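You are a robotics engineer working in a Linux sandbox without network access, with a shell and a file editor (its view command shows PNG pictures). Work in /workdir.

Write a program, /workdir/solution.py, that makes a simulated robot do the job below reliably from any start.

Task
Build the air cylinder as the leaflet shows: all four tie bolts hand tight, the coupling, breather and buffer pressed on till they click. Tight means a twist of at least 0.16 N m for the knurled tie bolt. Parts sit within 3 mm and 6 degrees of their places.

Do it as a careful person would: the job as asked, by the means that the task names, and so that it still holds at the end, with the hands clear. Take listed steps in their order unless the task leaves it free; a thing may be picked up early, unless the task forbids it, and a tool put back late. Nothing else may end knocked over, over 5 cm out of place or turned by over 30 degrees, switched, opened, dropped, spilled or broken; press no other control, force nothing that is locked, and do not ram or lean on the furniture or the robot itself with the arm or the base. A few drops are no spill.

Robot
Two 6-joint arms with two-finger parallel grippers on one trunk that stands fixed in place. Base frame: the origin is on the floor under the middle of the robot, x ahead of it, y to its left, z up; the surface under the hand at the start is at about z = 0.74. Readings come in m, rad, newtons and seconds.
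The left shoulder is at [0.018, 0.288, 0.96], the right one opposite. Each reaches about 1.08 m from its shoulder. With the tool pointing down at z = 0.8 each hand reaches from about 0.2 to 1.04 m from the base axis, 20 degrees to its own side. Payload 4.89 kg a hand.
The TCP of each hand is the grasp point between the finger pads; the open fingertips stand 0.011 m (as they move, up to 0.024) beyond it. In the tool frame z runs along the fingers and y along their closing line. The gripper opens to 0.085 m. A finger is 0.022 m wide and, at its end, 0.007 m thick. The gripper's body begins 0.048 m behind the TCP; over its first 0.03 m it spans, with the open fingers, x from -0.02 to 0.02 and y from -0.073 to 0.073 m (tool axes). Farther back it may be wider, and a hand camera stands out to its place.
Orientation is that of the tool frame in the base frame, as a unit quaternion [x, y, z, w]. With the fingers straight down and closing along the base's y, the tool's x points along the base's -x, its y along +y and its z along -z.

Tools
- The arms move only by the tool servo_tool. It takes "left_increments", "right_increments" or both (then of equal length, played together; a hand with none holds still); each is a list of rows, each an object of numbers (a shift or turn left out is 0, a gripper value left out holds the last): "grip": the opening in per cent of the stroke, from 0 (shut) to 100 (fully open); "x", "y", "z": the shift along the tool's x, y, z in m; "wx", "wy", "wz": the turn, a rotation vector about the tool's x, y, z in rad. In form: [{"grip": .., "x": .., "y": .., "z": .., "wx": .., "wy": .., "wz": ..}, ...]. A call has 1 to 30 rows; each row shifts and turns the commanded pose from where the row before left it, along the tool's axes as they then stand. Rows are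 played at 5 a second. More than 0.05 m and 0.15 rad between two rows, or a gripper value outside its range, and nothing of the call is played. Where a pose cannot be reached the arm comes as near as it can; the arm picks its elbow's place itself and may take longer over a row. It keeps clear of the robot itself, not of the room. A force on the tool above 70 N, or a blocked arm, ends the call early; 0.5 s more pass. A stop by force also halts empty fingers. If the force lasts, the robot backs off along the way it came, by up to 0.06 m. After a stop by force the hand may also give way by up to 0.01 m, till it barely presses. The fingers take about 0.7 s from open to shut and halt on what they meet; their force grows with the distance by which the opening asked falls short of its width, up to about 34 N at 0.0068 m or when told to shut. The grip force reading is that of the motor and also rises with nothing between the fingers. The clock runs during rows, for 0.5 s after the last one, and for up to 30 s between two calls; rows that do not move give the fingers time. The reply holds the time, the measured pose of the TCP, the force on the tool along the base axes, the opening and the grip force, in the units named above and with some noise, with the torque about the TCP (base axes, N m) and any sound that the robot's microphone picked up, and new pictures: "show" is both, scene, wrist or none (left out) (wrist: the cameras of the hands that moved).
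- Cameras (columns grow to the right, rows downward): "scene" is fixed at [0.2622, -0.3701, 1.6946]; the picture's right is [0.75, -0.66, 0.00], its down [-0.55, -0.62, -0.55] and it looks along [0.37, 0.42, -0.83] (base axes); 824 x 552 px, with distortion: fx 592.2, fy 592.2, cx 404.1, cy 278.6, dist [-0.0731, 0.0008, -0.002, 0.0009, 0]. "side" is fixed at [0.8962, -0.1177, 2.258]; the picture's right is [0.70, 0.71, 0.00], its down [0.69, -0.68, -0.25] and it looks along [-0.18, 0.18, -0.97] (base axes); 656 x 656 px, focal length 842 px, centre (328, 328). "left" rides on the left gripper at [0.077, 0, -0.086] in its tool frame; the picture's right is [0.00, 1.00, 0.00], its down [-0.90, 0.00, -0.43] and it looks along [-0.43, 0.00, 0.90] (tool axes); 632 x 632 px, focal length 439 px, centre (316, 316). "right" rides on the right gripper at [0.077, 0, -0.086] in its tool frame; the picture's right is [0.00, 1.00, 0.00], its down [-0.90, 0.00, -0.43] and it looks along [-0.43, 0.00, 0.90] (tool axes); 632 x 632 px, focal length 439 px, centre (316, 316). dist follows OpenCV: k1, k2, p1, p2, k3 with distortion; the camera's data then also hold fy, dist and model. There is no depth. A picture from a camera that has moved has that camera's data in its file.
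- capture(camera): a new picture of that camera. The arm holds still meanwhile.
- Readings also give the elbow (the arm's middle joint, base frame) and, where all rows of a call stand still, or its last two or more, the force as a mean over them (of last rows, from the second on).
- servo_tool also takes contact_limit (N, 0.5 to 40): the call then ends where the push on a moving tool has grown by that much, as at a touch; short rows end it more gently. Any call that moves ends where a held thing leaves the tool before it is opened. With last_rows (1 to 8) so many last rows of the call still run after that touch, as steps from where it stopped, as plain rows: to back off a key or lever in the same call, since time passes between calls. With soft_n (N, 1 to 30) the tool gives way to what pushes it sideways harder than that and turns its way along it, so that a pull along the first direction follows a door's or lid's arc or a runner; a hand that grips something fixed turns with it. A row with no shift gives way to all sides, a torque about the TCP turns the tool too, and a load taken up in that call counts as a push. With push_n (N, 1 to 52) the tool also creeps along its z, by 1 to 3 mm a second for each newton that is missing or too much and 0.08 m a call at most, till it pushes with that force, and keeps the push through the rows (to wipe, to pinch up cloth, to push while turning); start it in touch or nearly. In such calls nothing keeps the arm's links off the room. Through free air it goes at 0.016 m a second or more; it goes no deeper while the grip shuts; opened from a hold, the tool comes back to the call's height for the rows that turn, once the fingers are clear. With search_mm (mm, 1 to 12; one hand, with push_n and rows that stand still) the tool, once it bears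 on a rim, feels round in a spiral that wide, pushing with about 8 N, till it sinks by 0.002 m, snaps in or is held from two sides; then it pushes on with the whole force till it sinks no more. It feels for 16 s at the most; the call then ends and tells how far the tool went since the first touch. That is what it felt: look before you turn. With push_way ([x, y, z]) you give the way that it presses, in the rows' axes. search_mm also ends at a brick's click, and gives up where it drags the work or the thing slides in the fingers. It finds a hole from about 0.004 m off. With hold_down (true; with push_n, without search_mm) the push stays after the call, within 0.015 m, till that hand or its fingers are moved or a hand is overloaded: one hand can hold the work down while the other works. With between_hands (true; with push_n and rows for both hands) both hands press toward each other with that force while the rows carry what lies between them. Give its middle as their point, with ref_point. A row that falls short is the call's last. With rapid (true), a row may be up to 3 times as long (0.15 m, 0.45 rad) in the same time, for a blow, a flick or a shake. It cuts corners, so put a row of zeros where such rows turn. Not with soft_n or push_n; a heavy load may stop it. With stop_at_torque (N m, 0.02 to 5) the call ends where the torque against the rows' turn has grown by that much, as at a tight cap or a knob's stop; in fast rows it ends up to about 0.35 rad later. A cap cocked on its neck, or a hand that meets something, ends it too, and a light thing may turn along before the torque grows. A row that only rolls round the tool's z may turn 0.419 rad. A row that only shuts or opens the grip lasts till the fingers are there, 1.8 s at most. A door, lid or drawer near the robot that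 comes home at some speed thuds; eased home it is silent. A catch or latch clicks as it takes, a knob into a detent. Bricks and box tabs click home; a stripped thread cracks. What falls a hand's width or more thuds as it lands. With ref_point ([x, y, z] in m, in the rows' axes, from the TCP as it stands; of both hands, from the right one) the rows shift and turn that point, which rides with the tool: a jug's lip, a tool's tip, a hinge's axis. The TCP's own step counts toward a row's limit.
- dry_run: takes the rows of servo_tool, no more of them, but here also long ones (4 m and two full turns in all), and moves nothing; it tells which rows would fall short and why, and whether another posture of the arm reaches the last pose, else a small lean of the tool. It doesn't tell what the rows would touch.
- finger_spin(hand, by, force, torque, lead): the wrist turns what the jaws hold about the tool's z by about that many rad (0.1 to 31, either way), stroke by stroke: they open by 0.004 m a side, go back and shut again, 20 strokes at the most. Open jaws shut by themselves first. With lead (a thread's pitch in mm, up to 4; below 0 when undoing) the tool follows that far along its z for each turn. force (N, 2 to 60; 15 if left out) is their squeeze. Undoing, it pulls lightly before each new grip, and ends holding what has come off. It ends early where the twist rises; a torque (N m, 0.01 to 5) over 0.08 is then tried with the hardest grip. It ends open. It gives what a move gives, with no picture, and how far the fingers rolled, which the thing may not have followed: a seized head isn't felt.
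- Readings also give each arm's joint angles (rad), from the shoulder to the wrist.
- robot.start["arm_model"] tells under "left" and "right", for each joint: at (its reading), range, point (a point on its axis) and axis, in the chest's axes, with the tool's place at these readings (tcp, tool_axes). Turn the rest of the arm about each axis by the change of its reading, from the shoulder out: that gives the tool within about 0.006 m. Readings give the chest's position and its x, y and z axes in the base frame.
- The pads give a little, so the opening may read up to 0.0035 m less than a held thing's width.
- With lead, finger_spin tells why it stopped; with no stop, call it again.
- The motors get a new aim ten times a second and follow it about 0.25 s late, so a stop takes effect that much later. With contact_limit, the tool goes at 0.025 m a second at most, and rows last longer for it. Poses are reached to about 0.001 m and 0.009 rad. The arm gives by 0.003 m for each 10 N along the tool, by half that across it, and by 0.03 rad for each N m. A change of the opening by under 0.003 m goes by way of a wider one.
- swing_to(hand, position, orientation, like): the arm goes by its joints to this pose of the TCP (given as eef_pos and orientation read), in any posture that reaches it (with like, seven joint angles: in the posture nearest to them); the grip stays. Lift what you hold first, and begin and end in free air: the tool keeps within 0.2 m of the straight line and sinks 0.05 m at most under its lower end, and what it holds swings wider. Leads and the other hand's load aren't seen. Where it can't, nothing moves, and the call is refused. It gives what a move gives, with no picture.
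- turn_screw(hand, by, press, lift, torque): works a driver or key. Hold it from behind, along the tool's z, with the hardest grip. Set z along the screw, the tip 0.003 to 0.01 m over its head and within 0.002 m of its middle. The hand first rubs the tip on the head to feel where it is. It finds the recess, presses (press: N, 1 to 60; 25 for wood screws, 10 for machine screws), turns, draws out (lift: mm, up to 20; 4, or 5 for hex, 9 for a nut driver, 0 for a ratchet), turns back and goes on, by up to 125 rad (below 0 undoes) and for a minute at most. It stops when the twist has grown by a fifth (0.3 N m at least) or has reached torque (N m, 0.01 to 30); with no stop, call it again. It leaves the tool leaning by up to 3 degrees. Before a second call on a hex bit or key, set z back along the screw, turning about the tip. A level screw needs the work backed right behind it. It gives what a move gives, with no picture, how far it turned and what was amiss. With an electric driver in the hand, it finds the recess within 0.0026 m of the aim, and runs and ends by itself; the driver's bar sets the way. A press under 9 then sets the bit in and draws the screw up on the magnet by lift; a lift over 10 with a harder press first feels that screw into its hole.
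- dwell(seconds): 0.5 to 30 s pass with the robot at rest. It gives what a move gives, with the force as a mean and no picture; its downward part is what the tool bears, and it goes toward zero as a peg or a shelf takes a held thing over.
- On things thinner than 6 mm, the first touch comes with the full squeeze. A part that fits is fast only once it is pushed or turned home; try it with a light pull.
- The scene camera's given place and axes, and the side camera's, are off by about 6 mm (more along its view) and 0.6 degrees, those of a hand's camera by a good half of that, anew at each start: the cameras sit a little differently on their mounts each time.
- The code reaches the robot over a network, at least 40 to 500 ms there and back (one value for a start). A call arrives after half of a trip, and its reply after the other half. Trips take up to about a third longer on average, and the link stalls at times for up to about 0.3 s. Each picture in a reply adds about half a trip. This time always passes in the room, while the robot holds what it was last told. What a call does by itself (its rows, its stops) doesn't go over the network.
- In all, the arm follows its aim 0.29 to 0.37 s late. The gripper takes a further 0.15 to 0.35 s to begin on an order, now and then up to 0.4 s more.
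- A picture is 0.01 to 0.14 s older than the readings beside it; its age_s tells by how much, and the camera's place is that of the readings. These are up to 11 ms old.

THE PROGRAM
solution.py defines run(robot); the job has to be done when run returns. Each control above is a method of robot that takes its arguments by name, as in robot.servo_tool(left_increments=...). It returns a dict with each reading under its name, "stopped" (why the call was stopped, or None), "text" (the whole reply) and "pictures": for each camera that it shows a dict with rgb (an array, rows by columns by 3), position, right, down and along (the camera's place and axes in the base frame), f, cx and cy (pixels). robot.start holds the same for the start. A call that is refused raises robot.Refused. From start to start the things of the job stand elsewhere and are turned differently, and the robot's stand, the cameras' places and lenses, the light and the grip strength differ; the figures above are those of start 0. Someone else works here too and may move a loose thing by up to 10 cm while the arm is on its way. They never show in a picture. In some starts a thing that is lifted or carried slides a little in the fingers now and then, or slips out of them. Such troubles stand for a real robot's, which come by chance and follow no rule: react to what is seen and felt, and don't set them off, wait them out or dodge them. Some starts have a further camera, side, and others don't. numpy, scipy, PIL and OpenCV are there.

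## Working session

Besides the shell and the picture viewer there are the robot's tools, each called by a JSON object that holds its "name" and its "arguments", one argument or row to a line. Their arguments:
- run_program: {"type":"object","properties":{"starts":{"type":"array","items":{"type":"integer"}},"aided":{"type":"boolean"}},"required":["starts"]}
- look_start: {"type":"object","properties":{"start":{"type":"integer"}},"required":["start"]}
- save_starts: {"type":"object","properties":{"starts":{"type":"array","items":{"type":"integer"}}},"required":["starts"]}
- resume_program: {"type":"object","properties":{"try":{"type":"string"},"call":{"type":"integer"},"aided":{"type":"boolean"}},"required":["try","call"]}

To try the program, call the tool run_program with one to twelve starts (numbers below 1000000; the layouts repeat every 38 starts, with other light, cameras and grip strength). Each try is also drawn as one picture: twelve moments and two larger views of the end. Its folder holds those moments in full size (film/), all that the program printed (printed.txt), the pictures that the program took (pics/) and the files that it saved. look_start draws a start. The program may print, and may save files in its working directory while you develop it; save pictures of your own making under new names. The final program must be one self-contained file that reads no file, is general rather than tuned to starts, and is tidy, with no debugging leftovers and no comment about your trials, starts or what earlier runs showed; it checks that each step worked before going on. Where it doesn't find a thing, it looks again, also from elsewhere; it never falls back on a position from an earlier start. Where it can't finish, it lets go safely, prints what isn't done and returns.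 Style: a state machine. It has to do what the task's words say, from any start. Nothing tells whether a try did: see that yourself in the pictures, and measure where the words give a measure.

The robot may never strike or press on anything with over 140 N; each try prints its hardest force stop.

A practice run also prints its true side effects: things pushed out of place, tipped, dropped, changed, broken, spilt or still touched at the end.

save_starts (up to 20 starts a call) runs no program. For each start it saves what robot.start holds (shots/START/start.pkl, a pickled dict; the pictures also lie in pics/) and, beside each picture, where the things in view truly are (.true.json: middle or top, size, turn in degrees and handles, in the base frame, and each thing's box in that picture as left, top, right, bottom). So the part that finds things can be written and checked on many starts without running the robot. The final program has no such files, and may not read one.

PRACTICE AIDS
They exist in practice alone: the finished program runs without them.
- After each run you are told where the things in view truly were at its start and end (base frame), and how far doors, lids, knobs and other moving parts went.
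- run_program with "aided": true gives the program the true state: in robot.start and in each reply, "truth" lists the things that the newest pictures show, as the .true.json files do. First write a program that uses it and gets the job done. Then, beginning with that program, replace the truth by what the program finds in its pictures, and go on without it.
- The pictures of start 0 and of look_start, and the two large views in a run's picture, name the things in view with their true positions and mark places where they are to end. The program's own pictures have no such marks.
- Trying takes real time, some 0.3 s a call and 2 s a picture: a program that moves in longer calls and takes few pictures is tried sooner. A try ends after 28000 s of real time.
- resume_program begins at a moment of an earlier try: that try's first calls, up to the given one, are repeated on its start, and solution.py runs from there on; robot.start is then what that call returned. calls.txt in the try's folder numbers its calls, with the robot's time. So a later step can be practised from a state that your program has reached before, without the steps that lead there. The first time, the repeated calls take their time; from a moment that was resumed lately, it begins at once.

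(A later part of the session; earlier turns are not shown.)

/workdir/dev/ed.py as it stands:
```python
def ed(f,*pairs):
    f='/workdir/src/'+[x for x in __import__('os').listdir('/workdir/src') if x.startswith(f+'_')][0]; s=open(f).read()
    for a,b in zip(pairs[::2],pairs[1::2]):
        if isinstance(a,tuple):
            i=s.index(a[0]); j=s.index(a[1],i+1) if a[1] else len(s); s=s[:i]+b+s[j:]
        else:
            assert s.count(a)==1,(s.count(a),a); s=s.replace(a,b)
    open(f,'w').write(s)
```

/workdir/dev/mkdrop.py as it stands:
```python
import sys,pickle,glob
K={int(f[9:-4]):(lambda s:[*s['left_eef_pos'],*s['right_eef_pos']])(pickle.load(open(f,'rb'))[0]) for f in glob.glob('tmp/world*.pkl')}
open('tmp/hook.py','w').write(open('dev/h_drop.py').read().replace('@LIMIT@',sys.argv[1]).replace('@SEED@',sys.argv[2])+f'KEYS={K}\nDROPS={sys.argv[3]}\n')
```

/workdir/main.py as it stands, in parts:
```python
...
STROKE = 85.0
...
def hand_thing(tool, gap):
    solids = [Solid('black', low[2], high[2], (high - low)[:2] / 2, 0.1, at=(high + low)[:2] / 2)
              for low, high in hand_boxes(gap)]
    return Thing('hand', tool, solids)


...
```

{"name": "run_program", "arguments": {
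  "starts": [0,1,9,2,3,7,10,13,16,19,24],
  "aided": true
}}

```text
start 0: the program ran to its end; ended at 29 s after 20 calls; force stops 0; side effects: none; picture: runs/019_start0/film.png
truly, at the start (base frame, m): cushion ring middle [0.692, -0.249, 0.766], turned -84.0 degrees; cylinder barrel middle [0.652, 0.037, 0.782], turned -165.0 degrees; piston middle [0.641, 0.288, 0.798], turned -4.0 degrees; stop tube middle [0.671, 0.462, 0.751], turned 80.0 degrees; return spring middle [0.675, 0.383, 0.767], turned 155.0 degrees; cylinder head middle [0.817, 0.457, 0.755], turned -24.0 degrees; rod bush middle [0.894, -0.043, 0.748], turned 3.0 degrees; knurled tie bolt middle [0.816, -0.161, 0.81], turned -96.0 degrees; knurled tie bolt middle [0.813, -0.211, 0.81], turned -96.0 degrees; knurled tie bolt middle [0.807, -0.263, 0.81], turned -96.0 degrees; knurled tie bolt middle [0.802, -0.311, 0.81], turned -96.0 degrees; inlet coupling middle [0.671, -0.051, 0.758], turned 125.0 degrees; breather middle [0.65, -0.378, 0.755], turned 5.0 degrees; rod buffer middle [0.766, -0.088, 0.748], turned -147.0 degrees; fittings board middle [0.689, -0.224, 0.754], turned -84.0 degrees; bolt stand middle [0.809, -0.237, 0.765], turned -96.0 degrees
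truly, at the end (base frame, m): cushion ring middle [0.692, -0.249, 0.766], turned -84.0 degrees; cylinder barrel middle [0.652, 0.037, 0.782], turned -165.0 degrees; piston middle [0.641, 0.288, 0.798], turned -4.0 degrees; stop tube middle [0.671, 0.462, 0.751], turned 80.0 degrees; return spring middle [0.675, 0.383, 0.767], turned 155.0 degrees; cylinder head middle [0.817, 0.457, 0.755], turned -24.0 degrees; rod bush middle [0.894, -0.043, 0.748], turned 3.0 degrees; knurled tie bolt middle [0.816, -0.161, 0.81], turned -96.0 degrees; knurled tie bolt middle [0.813, -0.211, 0.81], turned -96.0 degrees; knurled tie bolt middle [0.807, -0.263, 0.81], turned -96.0 degrees; knurled tie bolt middle [0.802, -0.311, 0.81], turned -96.0 degrees; inlet coupling middle [0.671, -0.051, 0.758], turned 125.0 degrees; breather middle [0.65, -0.378, 0.755], turned 5.0 degrees; rod buffer middle [0.766, -0.088, 0.748], turned -147.0 degrees; fittings board middle [0.689, -0.224, 0.754], turned -84.0 degrees; bolt stand middle [0.809, -0.237, 0.765], turned -96.0 degrees
Setback: need at least one array to concatenate
Setback: need at least one array to concatenate
Setback: need at least one array to concatenate
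Setback: need at least one array to concatenate
Setback: need at least one array to concatenate
Setback: need at least one array to concatenate
Setback: need at least one array to concatenate
Setback: need at least one array to concatenate
Setback: need at least one array to concatenate
Setback: need at least one array to concatenate
Setback: need at least one array to concatenate
Not done: fitting the coupling, fitting the ring, fitting the barrel, fitting the piston, fitting the tube, fitting the spring, fitting the head, fitting the bush, fitting the bolt, fitting the bolt, fitting the bolt, fitting the bolt, fitting the breather, fitting the buffer

start 1: the program ran to its end; ended at 27 s after 20 calls; force stops 0; side effects: none; picture: runs/019_start1/film.png
truly, at the start (base frame, m): cushion ring middle [0.769, -0.275, 0.766], turned -93.0 degrees; cylinder barrel middle [0.703, 0.402, 0.782], turned -153.0 degrees; piston middle [0.788, 0.334, 0.798], turned 154.0 degrees; stop tube middle [0.768, 0.16, 0.751], turned -148.0 degrees; return spring middle [0.713, 0.176, 0.767], turned 149.0 degrees; cylinder head middle [0.932, 0.155, 0.755], turned -175.0 degrees; rod bush middle [0.98, -0.252, 0.748], turned 82.0 degrees; knurled tie bolt middle [0.863, -0.171, 0.81], turned -87.0 degrees; knurled tie bolt middle [0.867, -0.221, 0.81], turned -87.0 degrees; knurled tie bolt middle [0.869, -0.273, 0.81], turned -87.0 degrees; knurled tie bolt middle [0.871, -0.321, 0.81], turned -87.0 degrees; inlet coupling middle [0.707, -0.016, 0.758], turned 60.0 degrees; breather middle [0.682, -0.392, 0.755], turned -68.0 degrees; rod buffer middle [0.83, 0.178, 0.748], turned -174.0 degrees; cylinder base middle [0.85, 0.0, 0.758], turned -90.0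 degrees; fittings board middle [0.77, -0.25, 0.754], turned -93.0 degrees
truly, at the end (base frame, m): cushion ring middle [0.769, -0.275, 0.766], turned -93.0 degrees; cylinder barrel middle [0.703, 0.402, 0.782], turned -153.0 degrees; piston middle [0.788, 0.334, 0.798], turned 154.0 degrees; stop tube middle [0.768, 0.16, 0.751], turned -148.0 degrees; return spring middle [0.713, 0.176, 0.767], turned 149.0 degrees; cylinder head middle [0.932, 0.155, 0.755], turned -175.0 degrees; rod bush middle [0.98, -0.252, 0.748], turned 82.0 degrees; knurled tie bolt middle [0.863, -0.171, 0.81], turned -87.0 degrees; knurled tie bolt middle [0.867, -0.221, 0.81], turned -87.0 degrees; knurled tie bolt middle [0.869, -0.273, 0.81], turned -87.0 degrees; knurled tie bolt middle [0.871, -0.321, 0.81], turned -87.0 degrees; inlet coupling middle [0.707, -0.016, 0.758], turned 60.0 degrees; breather middle [0.682, -0.392, 0.755], turned -68.0 degrees; rod buffer middle [0.83, 0.178, 0.748], turned -174.0 degrees; cylinder base middle [0.85, 0.0, 0.758], turned -90.0 degrees; fittings board middle [0.77, -0.25, 0.754], turned -93.0 degrees
Setback: need at least one array to concatenate
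Setback: need at least one array to concatenate
Setback: need at least one array to concatenate
Setback: need at least one array to concatenate
Setback: need at least one array to concatenate
Setback: need at least one array to concatenate
Setback: need at least one array to concatenate
Setback: need at least one array to concatenate
Setback: need at least one array to concatenate
Setback: need at least one array to concatenate
Setback: need at least one array to concatenate
Not done: fitting the coupling, fitting the ring, fitting the barrel, fitting the piston, fitting the tube, fitting the spring, fitting the head, fitting the bush, fitting the bolt, fitting the bolt, fitting the bolt, fitting the bolt, fitting the breather, fitting the buffer

start 9: the program ran to its end; ended at 31 s after 20 calls; force stops 0; side effects: none; picture: runs/019_start9/film.png
truly, at the start (base frame, m): cushion ring middle [0.822, -0.406, 0.766], turned -94.0 degrees; cylinder barrel middle [0.913, 0.181, 0.782], turned -20.0 degrees; piston middle [0.821, 0.122, 0.798], turned 31.0 degrees; stop tube middle [0.741, 0.327, 0.751], turned -91.0 degrees; return spring middle [0.763, 0.28, 0.767], turned -139.0 degrees; cylinder head middle [1.1, 0.273, 0.755], turned 89.0 degrees; rod bush middle [0.785, -0.147, 0.748], turned 122.0 degrees; knurled tie bolt middle [0.925, -0.304, 0.81], turned -93.0 degrees; knurled tie bolt middle [0.924, -0.354, 0.81], turned -93.0 degrees; knurled tie bolt middle [0.922, -0.406, 0.81], turned -93.0 degrees; knurled tie bolt middle [0.92, -0.454, 0.81], turned -93.0 degrees; inlet coupling middle [0.731, 0.003, 0.758], turned 68.0 degrees; breather middle [0.736, -0.139, 0.755], turned -146.0 degrees; rod buffer middle [0.961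, -0.22, 0.748], turned 99.0 degrees; fittings board middle [0.824, -0.381, 0.754], turned -94.0 degrees
truly, at the end (base frame, m): cushion ring middle [0.822, -0.406, 0.766], turned -94.0 degrees; cylinder barrel middle [0.913, 0.181, 0.782], turned -20.0 degrees; piston middle [0.821, 0.122, 0.798], turned 31.0 degrees; stop tube middle [0.741, 0.327, 0.751], turned -91.0 degrees; return spring middle [0.763, 0.28, 0.767], turned -139.0 degrees; cylinder head middle [1.1, 0.273, 0.755], turned 89.0 degrees; rod bush middle [0.785, -0.147, 0.748], turned 122.0 degrees; knurled tie bolt middle [0.925, -0.304, 0.81], turned -93.0 degrees; knurled tie bolt middle [0.924, -0.354, 0.81], turned -93.0 degrees; knurled tie bolt middle [0.922, -0.406, 0.81], turned -93.0 degrees; knurled tie bolt middle [0.92, -0.454, 0.81], turned -93.0 degrees; inlet coupling middle [0.731, 0.003, 0.758], turned 68.0 degrees; breather middle [0.736, -0.139, 0.755], turned -146.0 degrees; rod buffer middle [0.961, -0.22, 0.748], turned 99.0 degrees; fittings board middle [0.824, -0.381, 0.754], turned -94.0 degrees
Setback: need at least one array to concatenate
Setback: need at least one array to concatenate
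Setback: need at least one array to concatenate
Setback: need at least one array to concatenate
Setback: need at least one array to concatenate
Setback: need at least one array to concatenate
Setback: need at least one array to concatenate
Setback: need at least one array to concatenate
Setback: need at least one array to concatenate
Setback: need at least one array to concatenate
Setback: need at least one array to concatenate
Not done: fitting the coupling, fitting the ring, fitting the barrel, fitting the piston, fitting the tube, fitting the spring, fitting the head, fitting the bush, fitting the bolt, fitting the bolt, fitting the bolt, fitting the bolt, fitting the breather, fitting the buffer

start 2: the program ran to its end; ended at 25 s after 20 calls; force stops 0; side effects: none; picture: runs/019_start2/film.png
truly, at the start (base frame, m): cushion ring middle [0.774, -0.442, 0.766], turned -95.0 degrees; cylinder barrel middle [0.715, 0.041, 0.782], turned -111.0 degrees; piston middle [0.726, 0.176, 0.798], turned -11.0 degrees; stop tube middle [0.896, 0.014, 0.751], turned -159.0 degrees; return spring middle [0.805, 0.244, 0.767], turned 158.0 degrees; cylinder head middle [1.025, 0.115, 0.755], turned -93.0 degrees; rod bush middle [0.673, -0.31, 0.748], turned -145.0 degrees; knurled tie bolt middle [0.949, -0.329, 0.81], turned -106.0 degrees; knurled tie bolt middle [0.937, -0.378, 0.81], turned -106.0 degrees; knurled tie bolt middle [0.923, -0.429, 0.81], turned -106.0 degrees; knurled tie bolt middle [0.91, -0.474, 0.81], turned -106.0 degrees; inlet coupling middle [0.956, -0.205, 0.758], turned 158.0 degrees; breather middle [0.863, -0.574, 0.755], turned -85.0 degrees; rod buffer middle [0.82, 0.019, 0.748], turned 92.0 degrees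; fittings board middle [0.776, -0.418, 0.754], turned -95.0 degrees; cylinder base middle [0.85, -0.1, 0.758], turned -90.0 degrees
truly, at the end (base frame, m): cushion ring middle [0.774, -0.442, 0.766], turned -95.0 degrees; cylinder barrel middle [0.715, 0.041, 0.782], turned -111.0 degrees; piston middle [0.726, 0.176, 0.798], turned -11.0 degrees; stop tube middle [0.896, 0.014, 0.751], turned -159.0 degrees; return spring middle [0.805, 0.244, 0.767], turned 158.0 degrees; cylinder head middle [1.025, 0.115, 0.755], turned -93.0 degrees; rod bush middle [0.673, -0.31, 0.748], turned -145.0 degrees; knurled tie bolt middle [0.949, -0.329, 0.81], turned -106.0 degrees; knurled tie bolt middle [0.937, -0.378, 0.81], turned -106.0 degrees; knurled tie bolt middle [0.923, -0.429, 0.81], turned -106.0 degrees; knurled tie bolt middle [0.91, -0.474, 0.81], turned -106.0 degrees; inlet coupling middle [0.956, -0.205, 0.758], turned 158.0 degrees; breather middle [0.863, -0.574, 0.755], turned -85.0 degrees; rod buffer middle [0.82, 0.019, 0.748], turned 92.0 degrees; fittings board middle [0.776, -0.418, 0.754], turned -95.0 degrees; cylinder base middle [0.85, -0.1, 0.758], turned -90.0 degrees
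Setback: need at least one array to concatenate
Setback: need at least one array to concatenate
Setback: need at least one array to concatenate
Setback: need at least one array to concatenate
Setback: need at least one array to concatenate
Setback: need at least one array to concatenate
Setback: need at least one array to concatenate
Setback: need at least one array to concatenate
Setback: need at least one array to concatenate
Setback: need at least one array to concatenate
Setback: need at least one array to concatenate
Not done: fitting the coupling, fitting the ring, fitting the barrel, fitting the piston, fitting the tube, fitting the spring, fitting the head, fitting the bush, fitting the bolt, fitting the bolt, fitting the bolt, fitting the bolt, fitting the breather, fitting the buffer

start 3: the program ran to its end; ended at 28 s after 20 calls; force stops 0; side effects: none; picture: runs/019_start3/film.png
truly, at the start (base frame, m): cushion ring middle [0.741, -0.196, 0.766], turned -86.0 degrees; cylinder barrel middle [0.805, 0.41, 0.782], turned -136.0 degrees; piston middle [0.729, 0.245, 0.798], turned 138.0 degrees; stop tube middle [0.958, 0.232, 0.751], turned -96.0 degrees; return spring middle [0.813, 0.565, 0.767], turned 50.0 degrees; cylinder head middle [0.947, 0.454, 0.755], turned -153.0 degrees; rod bush middle [0.908, -0.036, 0.748], turned 45.0 degrees; knurled tie bolt middle [0.894, -0.123, 0.81], turned -101.0 degrees; knurled tie bolt middle [0.886, -0.173, 0.81], turned -101.0 degrees; knurled tie bolt middle [0.875, -0.224, 0.81], turned -101.0 degrees; knurled tie bolt middle [0.866, -0.271, 0.81], turned -101.0 degrees; inlet coupling middle [0.969, -0.218, 0.758], turned 131.0 degrees; breather middle [0.659, -0.167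, 0.755], turned -121.0 degrees; rod buffer middle [0.819, 0.226, 0.748], turned -76.0 degrees; fittings board middle [0.739, -0.171, 0.754], turned -86.0 degrees; cylinder base middle [0.85, 0.1, 0.758], turned -90.0 degrees
truly, at the end (base frame, m): cushion ring middle [0.741, -0.196, 0.766], turned -86.0 degrees; cylinder barrel middle [0.805, 0.41, 0.782], turned -136.0 degrees; piston middle [0.729, 0.245, 0.798], turned 138.0 degrees; stop tube middle [0.958, 0.232, 0.751], turned -96.0 degrees; return spring middle [0.813, 0.565, 0.767], turned 50.0 degrees; cylinder head middle [0.947, 0.454, 0.755], turned -153.0 degrees; rod bush middle [0.908, -0.036, 0.748], turned 45.0 degrees; knurled tie bolt middle [0.894, -0.123, 0.81], turned -101.0 degrees; knurled tie bolt middle [0.886, -0.173, 0.81], turned -101.0 degrees; knurled tie bolt middle [0.875, -0.224, 0.81], turned -101.0 degrees; knurled tie bolt middle [0.866, -0.271, 0.81], turned -101.0 degrees; inlet coupling middle [0.969, -0.218, 0.758], turned 131.0 degrees; breather middle [0.659, -0.167, 0.755], turned -121.0 degrees; rod buffer middle [0.819, 0.226, 0.748], turned -76.0 degrees; fittings board middle [0.739, -0.171, 0.754], turned -86.0 degrees; cylinder base middle [0.85, 0.1, 0.758], turned -90.0 degrees
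Setback: need at least one array to concatenate
Setback: need at least one array to concatenate
Setback: need at least one array to concatenate
Setback: need at least one array to concatenate
Setback: need at least one array to concatenate
Setback: need at least one array to concatenate
Setback: need at least one array to concatenate
Setback: need at least one array to concatenate
Setback: need at least one array to concatenate
Setback: need at least one array to concatenate
Setback: need at least one array to concatenate
Not done: fitting the coupling, fitting the ring, fitting the barrel, fitting the piston, fitting the tube, fitting the spring, fitting the head, fitting the bush, fitting the bolt, fitting the bolt, fitting the bolt, fitting the bolt, fitting the breather, fitting the buffer

start 7: the program ran to its end; ended at 30 s after 20 calls; force stops 0; side effects: none; picture: runs/019_start7/film.png
truly, at the start (base frame, m): cushion ring middle [0.716, -0.356, 0.766], turned -93.0 degrees; cylinder barrel middle [0.95, -0.015, 0.782], turned 14.0 degrees; piston middle [0.634, 0.2, 0.798], turned 150.0 degrees; stop tube middle [0.79, 0.161, 0.751], turned 70.0 degrees; return spring middle [0.785, 0.235, 0.767], turned 94.0 degrees; cylinder head middle [0.769, 0.389, 0.755], turned 22.0 degrees; rod bush middle [0.611, -0.052, 0.748], turned 54.0 degrees; knurled tie bolt middle [0.81, -0.213, 0.81], turned -92.0 degrees; knurled tie bolt middle [0.81, -0.263, 0.81], turned -92.0 degrees; knurled tie bolt middle [0.807, -0.315, 0.81], turned -92.0 degrees; knurled tie bolt middle [0.805, -0.363, 0.81], turned -92.0 degrees; inlet coupling middle [0.692, -0.173, 0.758], turned -84.0 degrees; breather middle [0.97, -0.376, 0.755],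 turned -112.0 degrees; rod buffer middle [0.959, -0.271, 0.748], turned 74.0 degrees; fittings board middle [0.718, -0.331, 0.754], turned -93.0 degrees; bolt stand middle [0.808, -0.289, 0.765], turned -92.0 degrees
truly, at the end (base frame, m): cushion ring middle [0.716, -0.356, 0.766], turned -93.0 degrees; cylinder barrel middle [0.95, -0.015, 0.782], turned 14.0 degrees; piston middle [0.634, 0.2, 0.798], turned 150.0 degrees; stop tube middle [0.79, 0.161, 0.751], turned 70.0 degrees; return spring middle [0.785, 0.235, 0.767], turned 94.0 degrees; cylinder head middle [0.769, 0.389, 0.755], turned 22.0 degrees; rod bush middle [0.611, -0.052, 0.748], turned 54.0 degrees; knurled tie bolt middle [0.81, -0.213, 0.81], turned -92.0 degrees; knurled tie bolt middle [0.81, -0.263, 0.81], turned -92.0 degrees; knurled tie bolt middle [0.807, -0.315, 0.81], turned -92.0 degrees; knurled tie bolt middle [0.805, -0.363, 0.81], turned -92.0 degrees; inlet coupling middle [0.692, -0.173, 0.758], turned -84.0 degrees; breather middle [0.97, -0.376, 0.755], turned -112.0 degrees; rod buffer middle [0.959, -0.271, 0.748], turned 74.0 degrees; fittings board middle [0.718, -0.331, 0.754], turned -93.0 degrees; bolt stand middle [0.808, -0.289, 0.765], turned -92.0 degrees
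Setback: need at least one array to concatenate
Setback: need at least one array to concatenate
Setback: need at least one array to concatenate
Setback: need at least one array to concatenate
Setback: need at least one array to concatenate
Setback: need at least one array to concatenate
Setback: need at least one array to concatenate
Setback: need at least one array to concatenate
Setback: need at least one array to concatenate
Setback: need at least one array to concatenate
Setback: need at least one array to concatenate
Not done: fitting the coupling, fitting the ring, fitting the barrel, fitting the piston, fitting the tube, fitting the spring, fitting the head, fitting the bush, fitting the bolt, fitting the bolt, fitting the bolt, fitting the bolt, fitting the breather, fitting the buffer

start 10: the program ran to its end; ended at 29 s after 20 calls; force stops 0; side effects: none; picture: runs/019_start10/film.png
truly, at the start (base frame, m): cushion ring middle [0.741, -0.235, 0.766], turned -87.0 degrees; cylinder barrel middle [0.85, 0.568, 0.782], turned -18.0 degrees; piston middle [0.939, 0.234, 0.798], turned -56.0 degrees; stop tube middle [0.674, 0.226, 0.751], turned -85.0 degrees; return spring middle [0.803, 0.328, 0.767], turned 132.0 degrees; cylinder head middle [0.896, 0.335, 0.755], turned -121.0 degrees; rod bush middle [0.931, -0.056, 0.748], turned 125.0 degrees; knurled tie bolt middle [0.878, -0.157, 0.81], turned -100.0 degrees; knurled tie bolt middle [0.87, -0.207, 0.81], turned -100.0 degrees; knurled tie bolt middle [0.861, -0.258, 0.81], turned -100.0 degrees; knurled tie bolt middle [0.852, -0.305, 0.81], turned -100.0 degrees; inlet coupling middle [0.766, -0.04, 0.758], turned 44.0 degrees; breather middle [1.002, 0.02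, 0.755], turned 9.0 degrees; rod buffer middle [0.703, 0.123, 0.748], turned 125.0 degrees; fittings board middle [0.74, -0.21, 0.754], turned -87.0 degrees; cylinder base middle [0.85, 0.1, 0.758], turned -90.0 degrees
truly, at the end (base frame, m): cushion ring middle [0.741, -0.235, 0.766], turned -87.0 degrees; cylinder barrel middle [0.85, 0.568, 0.782], turned -18.0 degrees; piston middle [0.939, 0.234, 0.798], turned -56.0 degrees; stop tube middle [0.674, 0.226, 0.751], turned -85.0 degrees; return spring middle [0.803, 0.328, 0.767], turned 132.0 degrees; cylinder head middle [0.896, 0.335, 0.755], turned -121.0 degrees; rod bush middle [0.931, -0.056, 0.748], turned 125.0 degrees; knurled tie bolt middle [0.878, -0.157, 0.81], turned -100.0 degrees; knurled tie bolt middle [0.87, -0.207, 0.81], turned -100.0 degrees; knurled tie bolt middle [0.861, -0.258, 0.81], turned -100.0 degrees; knurled tie bolt middle [0.852, -0.305, 0.81], turned -100.0 degrees; inlet coupling middle [0.766, -0.04, 0.758], turned 44.0 degrees; breather middle [1.002, 0.02, 0.755], turned 9.0 degrees; rod buffer middle [0.703, 0.123, 0.748], turned 125.0 degrees; fittings board middle [0.74, -0.21, 0.754], turned -87.0 degrees; cylinder base middle [0.85, 0.1, 0.758], turned -90.0 degrees
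Setback: need at least one array to concatenate
Setback: need at least one array to concatenate
Setback: need at least one array to concatenate
Setback: need at least one array to concatenate
Setback: need at least one array to concatenate
Setback: need at least one array to concatenate
Setback: need at least one array to concatenate
Setback: need at least one array to concatenate
Setback: need at least one array to concatenate
Setback: need at least one array to concatenate
Setback: need at least one array to concatenate
Not done: fitting the coupling, fitting the ring, fitting the barrel, fitting the piston, fitting the tube, fitting the spring, fitting the head, fitting the bush, fitting the bolt, fitting the bolt, fitting the bolt, fitting the bolt, fitting the breather, fitting the buffer

start 13: the program ran to its end; ended at 25 s after 20 calls; force stops 0; side effects: none; picture: runs/019_start13/film.png
truly, at the start (base frame, m): cushion ring middle [0.693, -0.122, 0.766], turned -89.0 degrees; cylinder barrel middle [0.625, 0.377, 0.782], turned 21.0 degrees; piston middle [0.87, 0.383, 0.798], turned -60.0 degrees; stop tube middle [0.652, 0.19, 0.751], turned 65.0 degrees; return spring middle [0.715, 0.504, 0.767], turned -54.0 degrees; cylinder head middle [0.953, 0.493, 0.755], turned -42.0 degrees; rod bush middle [0.825, -0.219, 0.748], turned 177.0 degrees; knurled tie bolt middle [0.826, -0.002, 0.81], turned -92.0 degrees; knurled tie bolt middle [0.826, -0.052, 0.81], turned -92.0 degrees; knurled tie bolt middle [0.823, -0.104, 0.81], turned -92.0 degrees; knurled tie bolt middle [0.822, -0.152, 0.81], turned -92.0 degrees; inlet coupling middle [0.913, 0.174, 0.758], turned -5.0 degrees; breather middle [0.912, 0.031, 0.755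], turned 39.0 degrees; rod buffer middle [0.654, 0.265, 0.748], turned 39.0 degrees; fittings board middle [0.693, -0.097, 0.754], turned -89.0 degrees; bolt stand middle [0.824, -0.078, 0.765], turned -92.0 degrees
truly, at the end (base frame, m): cushion ring middle [0.693, -0.122, 0.766], turned -89.0 degrees; cylinder barrel middle [0.625, 0.377, 0.782], turned 21.0 degrees; piston middle [0.87, 0.383, 0.798], turned -60.0 degrees; stop tube middle [0.652, 0.19, 0.751], turned 65.0 degrees; return spring middle [0.715, 0.504, 0.767], turned -54.0 degrees; cylinder head middle [0.953, 0.493, 0.755], turned -42.0 degrees; rod bush middle [0.825, -0.219, 0.748], turned 177.0 degrees; knurled tie bolt middle [0.826, -0.002, 0.81], turned -92.0 degrees; knurled tie bolt middle [0.826, -0.052, 0.81], turned -92.0 degrees; knurled tie bolt middle [0.823, -0.104, 0.81], turned -92.0 degrees; knurled tie bolt middle [0.822, -0.152, 0.81], turned -92.0 degrees; inlet coupling middle [0.913, 0.174, 0.758], turned -5.0 degrees; breather middle [0.912, 0.031, 0.755], turned 39.0 degrees; rod buffer middle [0.654, 0.265, 0.748], turned 39.0 degrees; fittings board middle [0.693, -0.097, 0.754], turned -89.0 degrees; bolt stand middle [0.824, -0.078, 0.765], turned -92.0 degrees
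Setback: need at least one array to concatenate
Setback: need at least one array to concatenate
Setback: need at least one array to concatenate
Setback: need at least one array to concatenate
Setback: need at least one array to concatenate
Setback: need at least one array to concatenate
Setback: need at least one array to concatenate
Setback: need at least one array to concatenate
Setback: need at least one array to concatenate
Setback: need at least one array to concatenate
Setback: need at least one array to concatenate
Not done: fitting the coupling, fitting the ring, fitting the barrel, fitting the piston, fitting the tube, fitting the spring, fitting the head, fitting the bush, fitting the bolt, fitting the bolt, fitting the bolt, fitting the bolt, fitting the breather, fitting the buffer

start 16: the program ran to its end; ended at 27 s after 20 calls; force stops 0; side effects: none; picture: runs/019_start16/film.png
truly, at the start (base frame, m): cushion ring middle [0.666, -0.272, 0.766], turned -86.0 degrees; cylinder barrel middle [0.691, 0.239, 0.782], turned 137.0 degrees; piston middle [0.826, 0.39, 0.798], turned -134.0 degrees; stop tube middle [0.755, 0.208, 0.751], turned -4.0 degrees; return spring middle [0.627, 0.485, 0.767], turned 143.0 degrees; cylinder head middle [0.664, 0.053, 0.755], turned -26.0 degrees; rod bush middle [0.907, -0.348, 0.748], turned -97.0 degrees; knurled tie bolt middle [0.822, -0.15, 0.81], turned -95.0 degrees; knurled tie bolt middle [0.82, -0.2, 0.81], turned -95.0 degrees; knurled tie bolt middle [0.815, -0.252, 0.81], turned -95.0 degrees; knurled tie bolt middle [0.812, -0.3, 0.81], turned -95.0 degrees; inlet coupling middle [0.952, -0.24, 0.758], turned 92.0 degrees; breather middle [0.689, -0.034, 0.755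], turned 19.0 degrees; rod buffer middle [0.786, -0.363, 0.748], turned 98.0 degrees; fittings board middle [0.664, -0.247, 0.754], turned -86.0 degrees; cylinder base middle [0.8, 0.05, 0.758], turned -90.0 degrees
truly, at the end (base frame, m): cushion ring middle [0.666, -0.272, 0.766], turned -86.0 degrees; cylinder barrel middle [0.691, 0.239, 0.782], turned 137.0 degrees; piston middle [0.826, 0.39, 0.798], turned -134.0 degrees; stop tube middle [0.755, 0.208, 0.751], turned -4.0 degrees; return spring middle [0.627, 0.485, 0.767], turned 143.0 degrees; cylinder head middle [0.664, 0.053, 0.755], turned -26.0 degrees; rod bush middle [0.907, -0.348, 0.748], turned -97.0 degrees; knurled tie bolt middle [0.822, -0.15, 0.81], turned -95.0 degrees; knurled tie bolt middle [0.82, -0.2, 0.81], turned -95.0 degrees; knurled tie bolt middle [0.815, -0.252, 0.81], turned -95.0 degrees; knurled tie bolt middle [0.812, -0.3, 0.81], turned -95.0 degrees; inlet coupling middle [0.952, -0.24, 0.758], turned 92.0 degrees; breather middle [0.689, -0.034, 0.755], turned 19.0 degrees; rod buffer middle [0.786, -0.363, 0.748], turned 98.0 degrees; fittings board middle [0.664, -0.247, 0.754], turned -86.0 degrees; cylinder base middle [0.8, 0.05, 0.758], turned -90.0 degrees
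Setback: need at least one array to concatenate
Setback: need at least one array to concatenate
Setback: need at least one array to concatenate
Setback: need at least one array to concatenate
Setback: need at least one array to concatenate
Setback: need at least one array to concatenate
Setback: need at least one array to concatenate
Setback: need at least one array to concatenate
Setback: need at least one array to concatenate
Setback: need at least one array to concatenate
Setback: need at least one array to concatenate
Not done: fitting the coupling, fitting the ring, fitting the barrel, fitting the piston, fitting the tube, fitting the spring, fitting the head, fitting the bush, fitting the bolt, fitting the bolt, fitting the bolt, fitting the bolt, fitting the breather, fitting the buffer

start 19: the program ran to its end; ended at 36 s after 20 calls; force stops 0; side effects: none; picture: runs/019_start19/film.png
truly, at the start (base frame, m): cushion ring middle [0.781, -0.444, 0.766], turned -94.0 degrees; cylinder barrel middle [0.74, -0.059, 0.782], turned 98.0 degrees; piston middle [0.702, 0.247, 0.798], turned 1.0 degrees; stop tube middle [0.796, 0.027, 0.751], turned 7.0 degrees; return spring middle [0.959, 0.018, 0.767], turned 45.0 degrees; cylinder head middle [0.907, 0.189, 0.755], turned -175.0 degrees; rod bush middle [0.707, -0.512, 0.748], turned 0.0 degrees; knurled tie bolt middle [0.897, -0.337, 0.81], turned -98.0 degrees; knurled tie bolt middle [0.891, -0.387, 0.81], turned -98.0 degrees; knurled tie bolt middle [0.884, -0.438, 0.81], turned -98.0 degrees; knurled tie bolt middle [0.877, -0.486, 0.81], turned -98.0 degrees; inlet coupling middle [0.742, -0.174, 0.758], turned -35.0 degrees; breather middle [0.923, -0.281, 0.755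], turned 115.0 degrees; rod buffer middle [0.964, -0.096, 0.748], turned -118.0 degrees; fittings board middle [0.782, -0.419, 0.754], turned -94.0 degrees; cylinder base middle [0.85, -0.1, 0.758], turned -90.0 degrees
truly, at the end (base frame, m): cushion ring middle [0.781, -0.444, 0.766], turned -94.0 degrees; cylinder barrel middle [0.74, -0.059, 0.782], turned 98.0 degrees; piston middle [0.702, 0.247, 0.798], turned 1.0 degrees; stop tube middle [0.796, 0.027, 0.751], turned 7.0 degrees; return spring middle [0.959, 0.018, 0.767], turned 45.0 degrees; cylinder head middle [0.907, 0.189, 0.755], turned -175.0 degrees; rod bush middle [0.707, -0.512, 0.748], turned 0.0 degrees; knurled tie bolt middle [0.897, -0.337, 0.81], turned -98.0 degrees; knurled tie bolt middle [0.891, -0.387, 0.81], turned -98.0 degrees; knurled tie bolt middle [0.884, -0.438, 0.81], turned -98.0 degrees; knurled tie bolt middle [0.877, -0.486, 0.81], turned -98.0 degrees; inlet coupling middle [0.742, -0.174, 0.758], turned -35.0 degrees; breather middle [0.923, -0.281, 0.755], turned 115.0 degrees; rod buffer middle [0.964, -0.096, 0.748], turned -118.0 degrees; fittings board middle [0.782, -0.419, 0.754], turned -94.0 degrees; cylinder base middle [0.85, -0.1, 0.758], turned -90.0 degrees
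Setback: need at least one array to concatenate
Setback: need at least one array to concatenate
Setback: need at least one array to concatenate
Setback: need at least one array to concatenate
Setback: need at least one array to concatenate
Setback: need at least one array to concatenate
Setback: need at least one array to concatenate
Setback: need at least one array to concatenate
Setback: need at least one array to concatenate
Setback: need at least one array to concatenate
Setback: need at least one array to concatenate
Not done: fitting the coupling, fitting the ring, fitting the barrel, fitting the piston, fitting the tube, fitting the spring, fitting the head, fitting the bush, fitting the bolt, fitting the bolt, fitting the bolt, fitting the bolt, fitting the breather, fitting the buffer

start 24: the program ran to its end; ended at 26 s after 20 calls; force stops 0; side effects: none; picture: runs/019_start24/film.png
truly, at the start (base frame, m): cushion ring middle [0.738, -0.052, 0.766], turned -103.0 degrees; cylinder barrel middle [0.795, 0.505, 0.782], turned -166.0 degrees; piston middle [0.698, 0.445, 0.798], turned 178.0 degrees; stop tube middle [0.947, 0.214, 0.751], turned -66.0 degrees; return spring middle [0.833, 0.361, 0.767], turned 89.0 degrees; cylinder head middle [0.658, 0.326, 0.755], turned 179.0 degrees; rod bush middle [0.809, -0.223, 0.748], turned -177.0 degrees; knurled tie bolt middle [0.864, 0.013, 0.81], turned -93.0 degrees; knurled tie bolt middle [0.863, -0.037, 0.81], turned -93.0 degrees; knurled tie bolt middle [0.86, -0.089, 0.81], turned -93.0 degrees; knurled tie bolt middle [0.857, -0.137, 0.81], turned -93.0 degrees; inlet coupling middle [0.844, 0.082, 0.758], turned 11.0 degrees; breather middle [0.851, -0.216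, 0.755], turned 130.0 degrees; rod buffer middle [0.661, 0.13, 0.748], turned 170.0 degrees; cylinder base middle [0.8, 0.2, 0.758], turned -90.0 degrees; fittings board middle [0.744, -0.028, 0.754], turned -103.0 degrees
truly, at the end (base frame, m): cushion ring middle [0.738, -0.052, 0.766], turned -103.0 degrees; cylinder barrel middle [0.795, 0.505, 0.782], turned -166.0 degrees; piston middle [0.698, 0.445, 0.798], turned 178.0 degrees; stop tube middle [0.947, 0.214, 0.751], turned -66.0 degrees; return spring middle [0.833, 0.361, 0.767], turned 89.0 degrees; cylinder head middle [0.658, 0.326, 0.755], turned 179.0 degrees; rod bush middle [0.809, -0.223, 0.748], turned -177.0 degrees; knurled tie bolt middle [0.864, 0.013, 0.81], turned -93.0 degrees; knurled tie bolt middle [0.863, -0.037, 0.81], turned -93.0 degrees; knurled tie bolt middle [0.86, -0.089, 0.81], turned -93.0 degrees; knurled tie bolt middle [0.857, -0.137, 0.81], turned -93.0 degrees; inlet coupling middle [0.844, 0.082, 0.758], turned 11.0 degrees; breather middle [0.851, -0.216, 0.755], turned 130.0 degrees; rod buffer middle [0.661, 0.13, 0.748], turned 170.0 degrees; cylinder base middle [0.8, 0.2, 0.758], turned -90.0 degrees; fittings board middle [0.744, -0.028, 0.754], turned -103.0 degrees
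Setback: need at least one array to concatenate
Setback: need at least one array to concatenate
Setback: need at least one array to concatenate
Setback: need at least one array to concatenate
Setback: need at least one array to concatenate
Setback: need at least one array to concatenate
Setback: need at least one array to concatenate
Setback: need at least one array to concatenate
Setback: need at least one array to concatenate
Setback: need at least one array to concatenate
Setback: need at least one array to concatenate
Not done: fitting the coupling, fitting the ring, fitting the barrel, fitting the piston, fitting the tube, fitting the spring, fitting the head, fitting the bush, fitting the bolt, fitting the bolt, fitting the bolt, fitting the bolt, fitting the breather, fitting the buffer
```

```bash
cd /workdir/dev && cat > e_tmp.py <<'EOF'
from ed import ed
ed('e','''        return np.vstack([thing.skin for thing in things + ([hand_thing(hand.frame, STROKE)] if hand else [])])
''','''        if hand:
            things.append(hand_thing(hand.frame, STROKE))
        return np.vstack([np.zeros((0, 3)), *(thing.skin for thing in things)])
''')
EOF
python e_tmp.py; cd ..; rm -rf runs/019_*; python dev/mkdrop.py 800 0 '{2:PLANS[0],3:PLANS[1],7:PLANS[2],10:PLANS[3],13:[2,4,8],16:[3,5,9],19:[7,8,12,13],24:[1,6,11]}' && HOOK=tmp/hook.py ./mk
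```

```text
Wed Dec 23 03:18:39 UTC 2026
```

{"name": "run_program", "arguments": {
  "starts": [2,7],
  "aided": true
}}

```text
start 2: the program crashed; ended at 809 s after 342 calls; force stops 0; side effects: none; picture: runs/020_start2/film.png
truly, at the start (base frame, m): cushion ring middle [0.774, -0.442, 0.766], turned -95.0 degrees; cylinder barrel middle [0.715, 0.041, 0.782], turned -111.0 degrees; piston middle [0.726, 0.176, 0.798], turned -11.0 degrees; stop tube middle [0.896, 0.014, 0.751], turned -159.0 degrees; return spring middle [0.805, 0.244, 0.767], turned 158.0 degrees; cylinder head middle [1.025, 0.115, 0.755], turned -93.0 degrees; rod bush middle [0.673, -0.31, 0.748], turned -145.0 degrees; knurled tie bolt middle [0.949, -0.329, 0.81], turned -106.0 degrees; knurled tie bolt middle [0.937, -0.378, 0.81], turned -106.0 degrees; knurled tie bolt middle [0.923, -0.429, 0.81], turned -106.0 degrees; knurled tie bolt middle [0.91, -0.474, 0.81], turned -106.0 degrees; inlet coupling middle [0.956, -0.205, 0.758], turned 158.0 degrees; breather middle [0.863, -0.574, 0.755], turned -85.0 degrees; rod buffer middle [0.82, 0.019, 0.748], turned 92.0 degrees; fittings board middle [0.776, -0.418, 0.754], turned -95.0 degrees; cylinder base middle [0.85, -0.1, 0.758], turned -90.0 degrees
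truly, at the end (base frame, m): cushion ring middle [0.855, -0.101, 0.775], turned -68.0 degrees; cylinder barrel middle [0.855, -0.1, 0.808], turned -131.0 degrees; piston middle [0.855, -0.1, 0.835], turned -31.0 degrees; stop tube middle [0.897, 0.021, 0.751], turned 128.0 degrees; return spring middle [0.805, 0.244, 0.767], turned 158.0 degrees; cylinder head middle [1.025, 0.115, 0.755], turned -93.0 degrees; rod bush middle [0.673, -0.31, 0.748], turned -145.0 degrees; knurled tie bolt middle [0.949, -0.329, 0.81], turned -106.0 degrees; knurled tie bolt middle [0.937, -0.378, 0.81], turned -106.0 degrees; knurled tie bolt middle [0.923, -0.429, 0.81], turned -106.0 degrees; knurled tie bolt middle [0.91, -0.474, 0.81], turned -106.0 degrees; inlet coupling middle [0.801, -0.1, 0.773], turned -121.0 degrees; breather middle [0.863, -0.574, 0.755], turned -85.0 degrees; rod buffer middle [0.82, 0.019, 0.748], turned 92.0 degrees; cylinder base middle [0.85, -0.1, 0.758], turned -90.0 degrees
Setback: the coupling slipped out of the fingers
Setback: the ring slipped out of the fingers
Setback: the tube slipped out of the fingers
Traceback (most recent call last):
  File "solution.py", line 1838, in run
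    job.run()
    ~~~~~~~^^
  File "solution.py", line 1327, in run
    state = state()
  File "solution.py", line 1812, in g
    try: r=f(self)
           ~^^^^^^
  File "solution.py", line 1422, in survey
    visit(arm, ((660, 300), (660, 100), (850, 100), (850, 300)))
    ~~~~~^^^^^^^^^^^^^^^^^^^^^^^^^^^^^^^^^^^^^^^^^^^^^^^^^^^^^^^
  File "solution.py", line 1418, in visit
    self.views.append(bench.look(arm))
                      ~~~~~~~~~~^^^^^
  File "solution.py", line 928, in look
    reply = arm.servo([{}], show='wrist')
  File "solution.py", line 1761, in servo
    if _time.time()-_S['t0']>LIMIT: raise SystemError('watchdog')
                                    ^^^^^^^^^^^^^^^^^^^^^^^^^^^^^
SystemError: watchdog

start 7: the program crashed; ended at 810 s after 307 calls; force stops 0; side effects: none; picture: runs/020_start7/film.png
truly, at the start (base frame, m): cushion ring middle [0.716, -0.356, 0.766], turned -93.0 degrees; cylinder barrel middle [0.95, -0.015, 0.782], turned 14.0 degrees; piston middle [0.634, 0.2, 0.798], turned 150.0 degrees; stop tube middle [0.79, 0.161, 0.751], turned 70.0 degrees; return spring middle [0.785, 0.235, 0.767], turned 94.0 degrees; cylinder head middle [0.769, 0.389, 0.755], turned 22.0 degrees; rod bush middle [0.611, -0.052, 0.748], turned 54.0 degrees; knurled tie bolt middle [0.81, -0.213, 0.81], turned -92.0 degrees; knurled tie bolt middle [0.81, -0.263, 0.81], turned -92.0 degrees; knurled tie bolt middle [0.807, -0.315, 0.81], turned -92.0 degrees; knurled tie bolt middle [0.805, -0.363, 0.81], turned -92.0 degrees; inlet coupling middle [0.692, -0.173, 0.758], turned -84.0 degrees; breather middle [0.97, -0.376, 0.755], turned -112.0 degrees; rod buffer middle [0.959, -0.271, 0.748], turned 74.0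 degrees; fittings board middle [0.718, -0.331, 0.754], turned -93.0 degrees; bolt stand middle [0.808, -0.289, 0.765], turned -92.0 degrees
truly, at the end (base frame, m): cushion ring middle [0.805, 0.0, 0.775], turned -82.0 degrees; cylinder barrel middle [0.805, 0.0, 0.808], turned 14.0 degrees; piston middle [0.695, 0.164, 0.754], turned -143.0 degrees; stop tube middle [0.79, 0.161, 0.751], turned 70.0 degrees; return spring middle [0.785, 0.235, 0.767], turned 94.0 degrees; cylinder head middle [0.769, 0.389, 0.755], turned 22.0 degrees; rod bush middle [0.611, -0.052, 0.748], turned 54.0 degrees; knurled tie bolt middle [0.81, -0.213, 0.81], turned -92.0 degrees; knurled tie bolt middle [0.81, -0.263, 0.81], turned -92.0 degrees; knurled tie bolt middle [0.807, -0.315, 0.81], turned -92.0 degrees; knurled tie bolt middle [0.805, -0.363, 0.81], turned -92.0 degrees; inlet coupling middle [0.751, 0.0, 0.773], turned -121.0 degrees; breather middle [0.97, -0.376, 0.755], turned -112.0 degrees; rod buffer middle [0.959, -0.271, 0.748], turned 74.0 degrees
Setback: the coupling slipped out of the fingers
Setback: the piston slipped out of the fingers
Setback: the piston is not in sight
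Setback: the piston is not in sight
Traceback (most recent call last):
  File "solution.py", line 1838, in run
    job.run()
    ~~~~~~~^^
  File "solution.py", line 1327, in run
    state = state()
  File "solution.py", line 1812, in g
    try: r=f(self)
           ~^^^^^^
  File "solution.py", line 1671, in recover
    arm.grip(arm.gap + 8)
    ~~~~~~~~^^^^^^^^^^^^^
  File "solution.py", line 831, in grip
    self.servo([{'grip': float(np.clip(100 * gap / STROKE, 0, 100))}, {}, {}])
    ~~~~~~~~~~^^^^^^^^^^^^^^^^^^^^^^^^^^^^^^^^^^^^^^^^^^^^^^^^^^^^^^^^^^^^^^^^
  File "solution.py", line 1761, in servo
    if _time.time()-_S['t0']>LIMIT: raise SystemError('watchdog')
                                    ^^^^^^^^^^^^^^^^^^^^^^^^^^^^^
SystemError: watchdog
```

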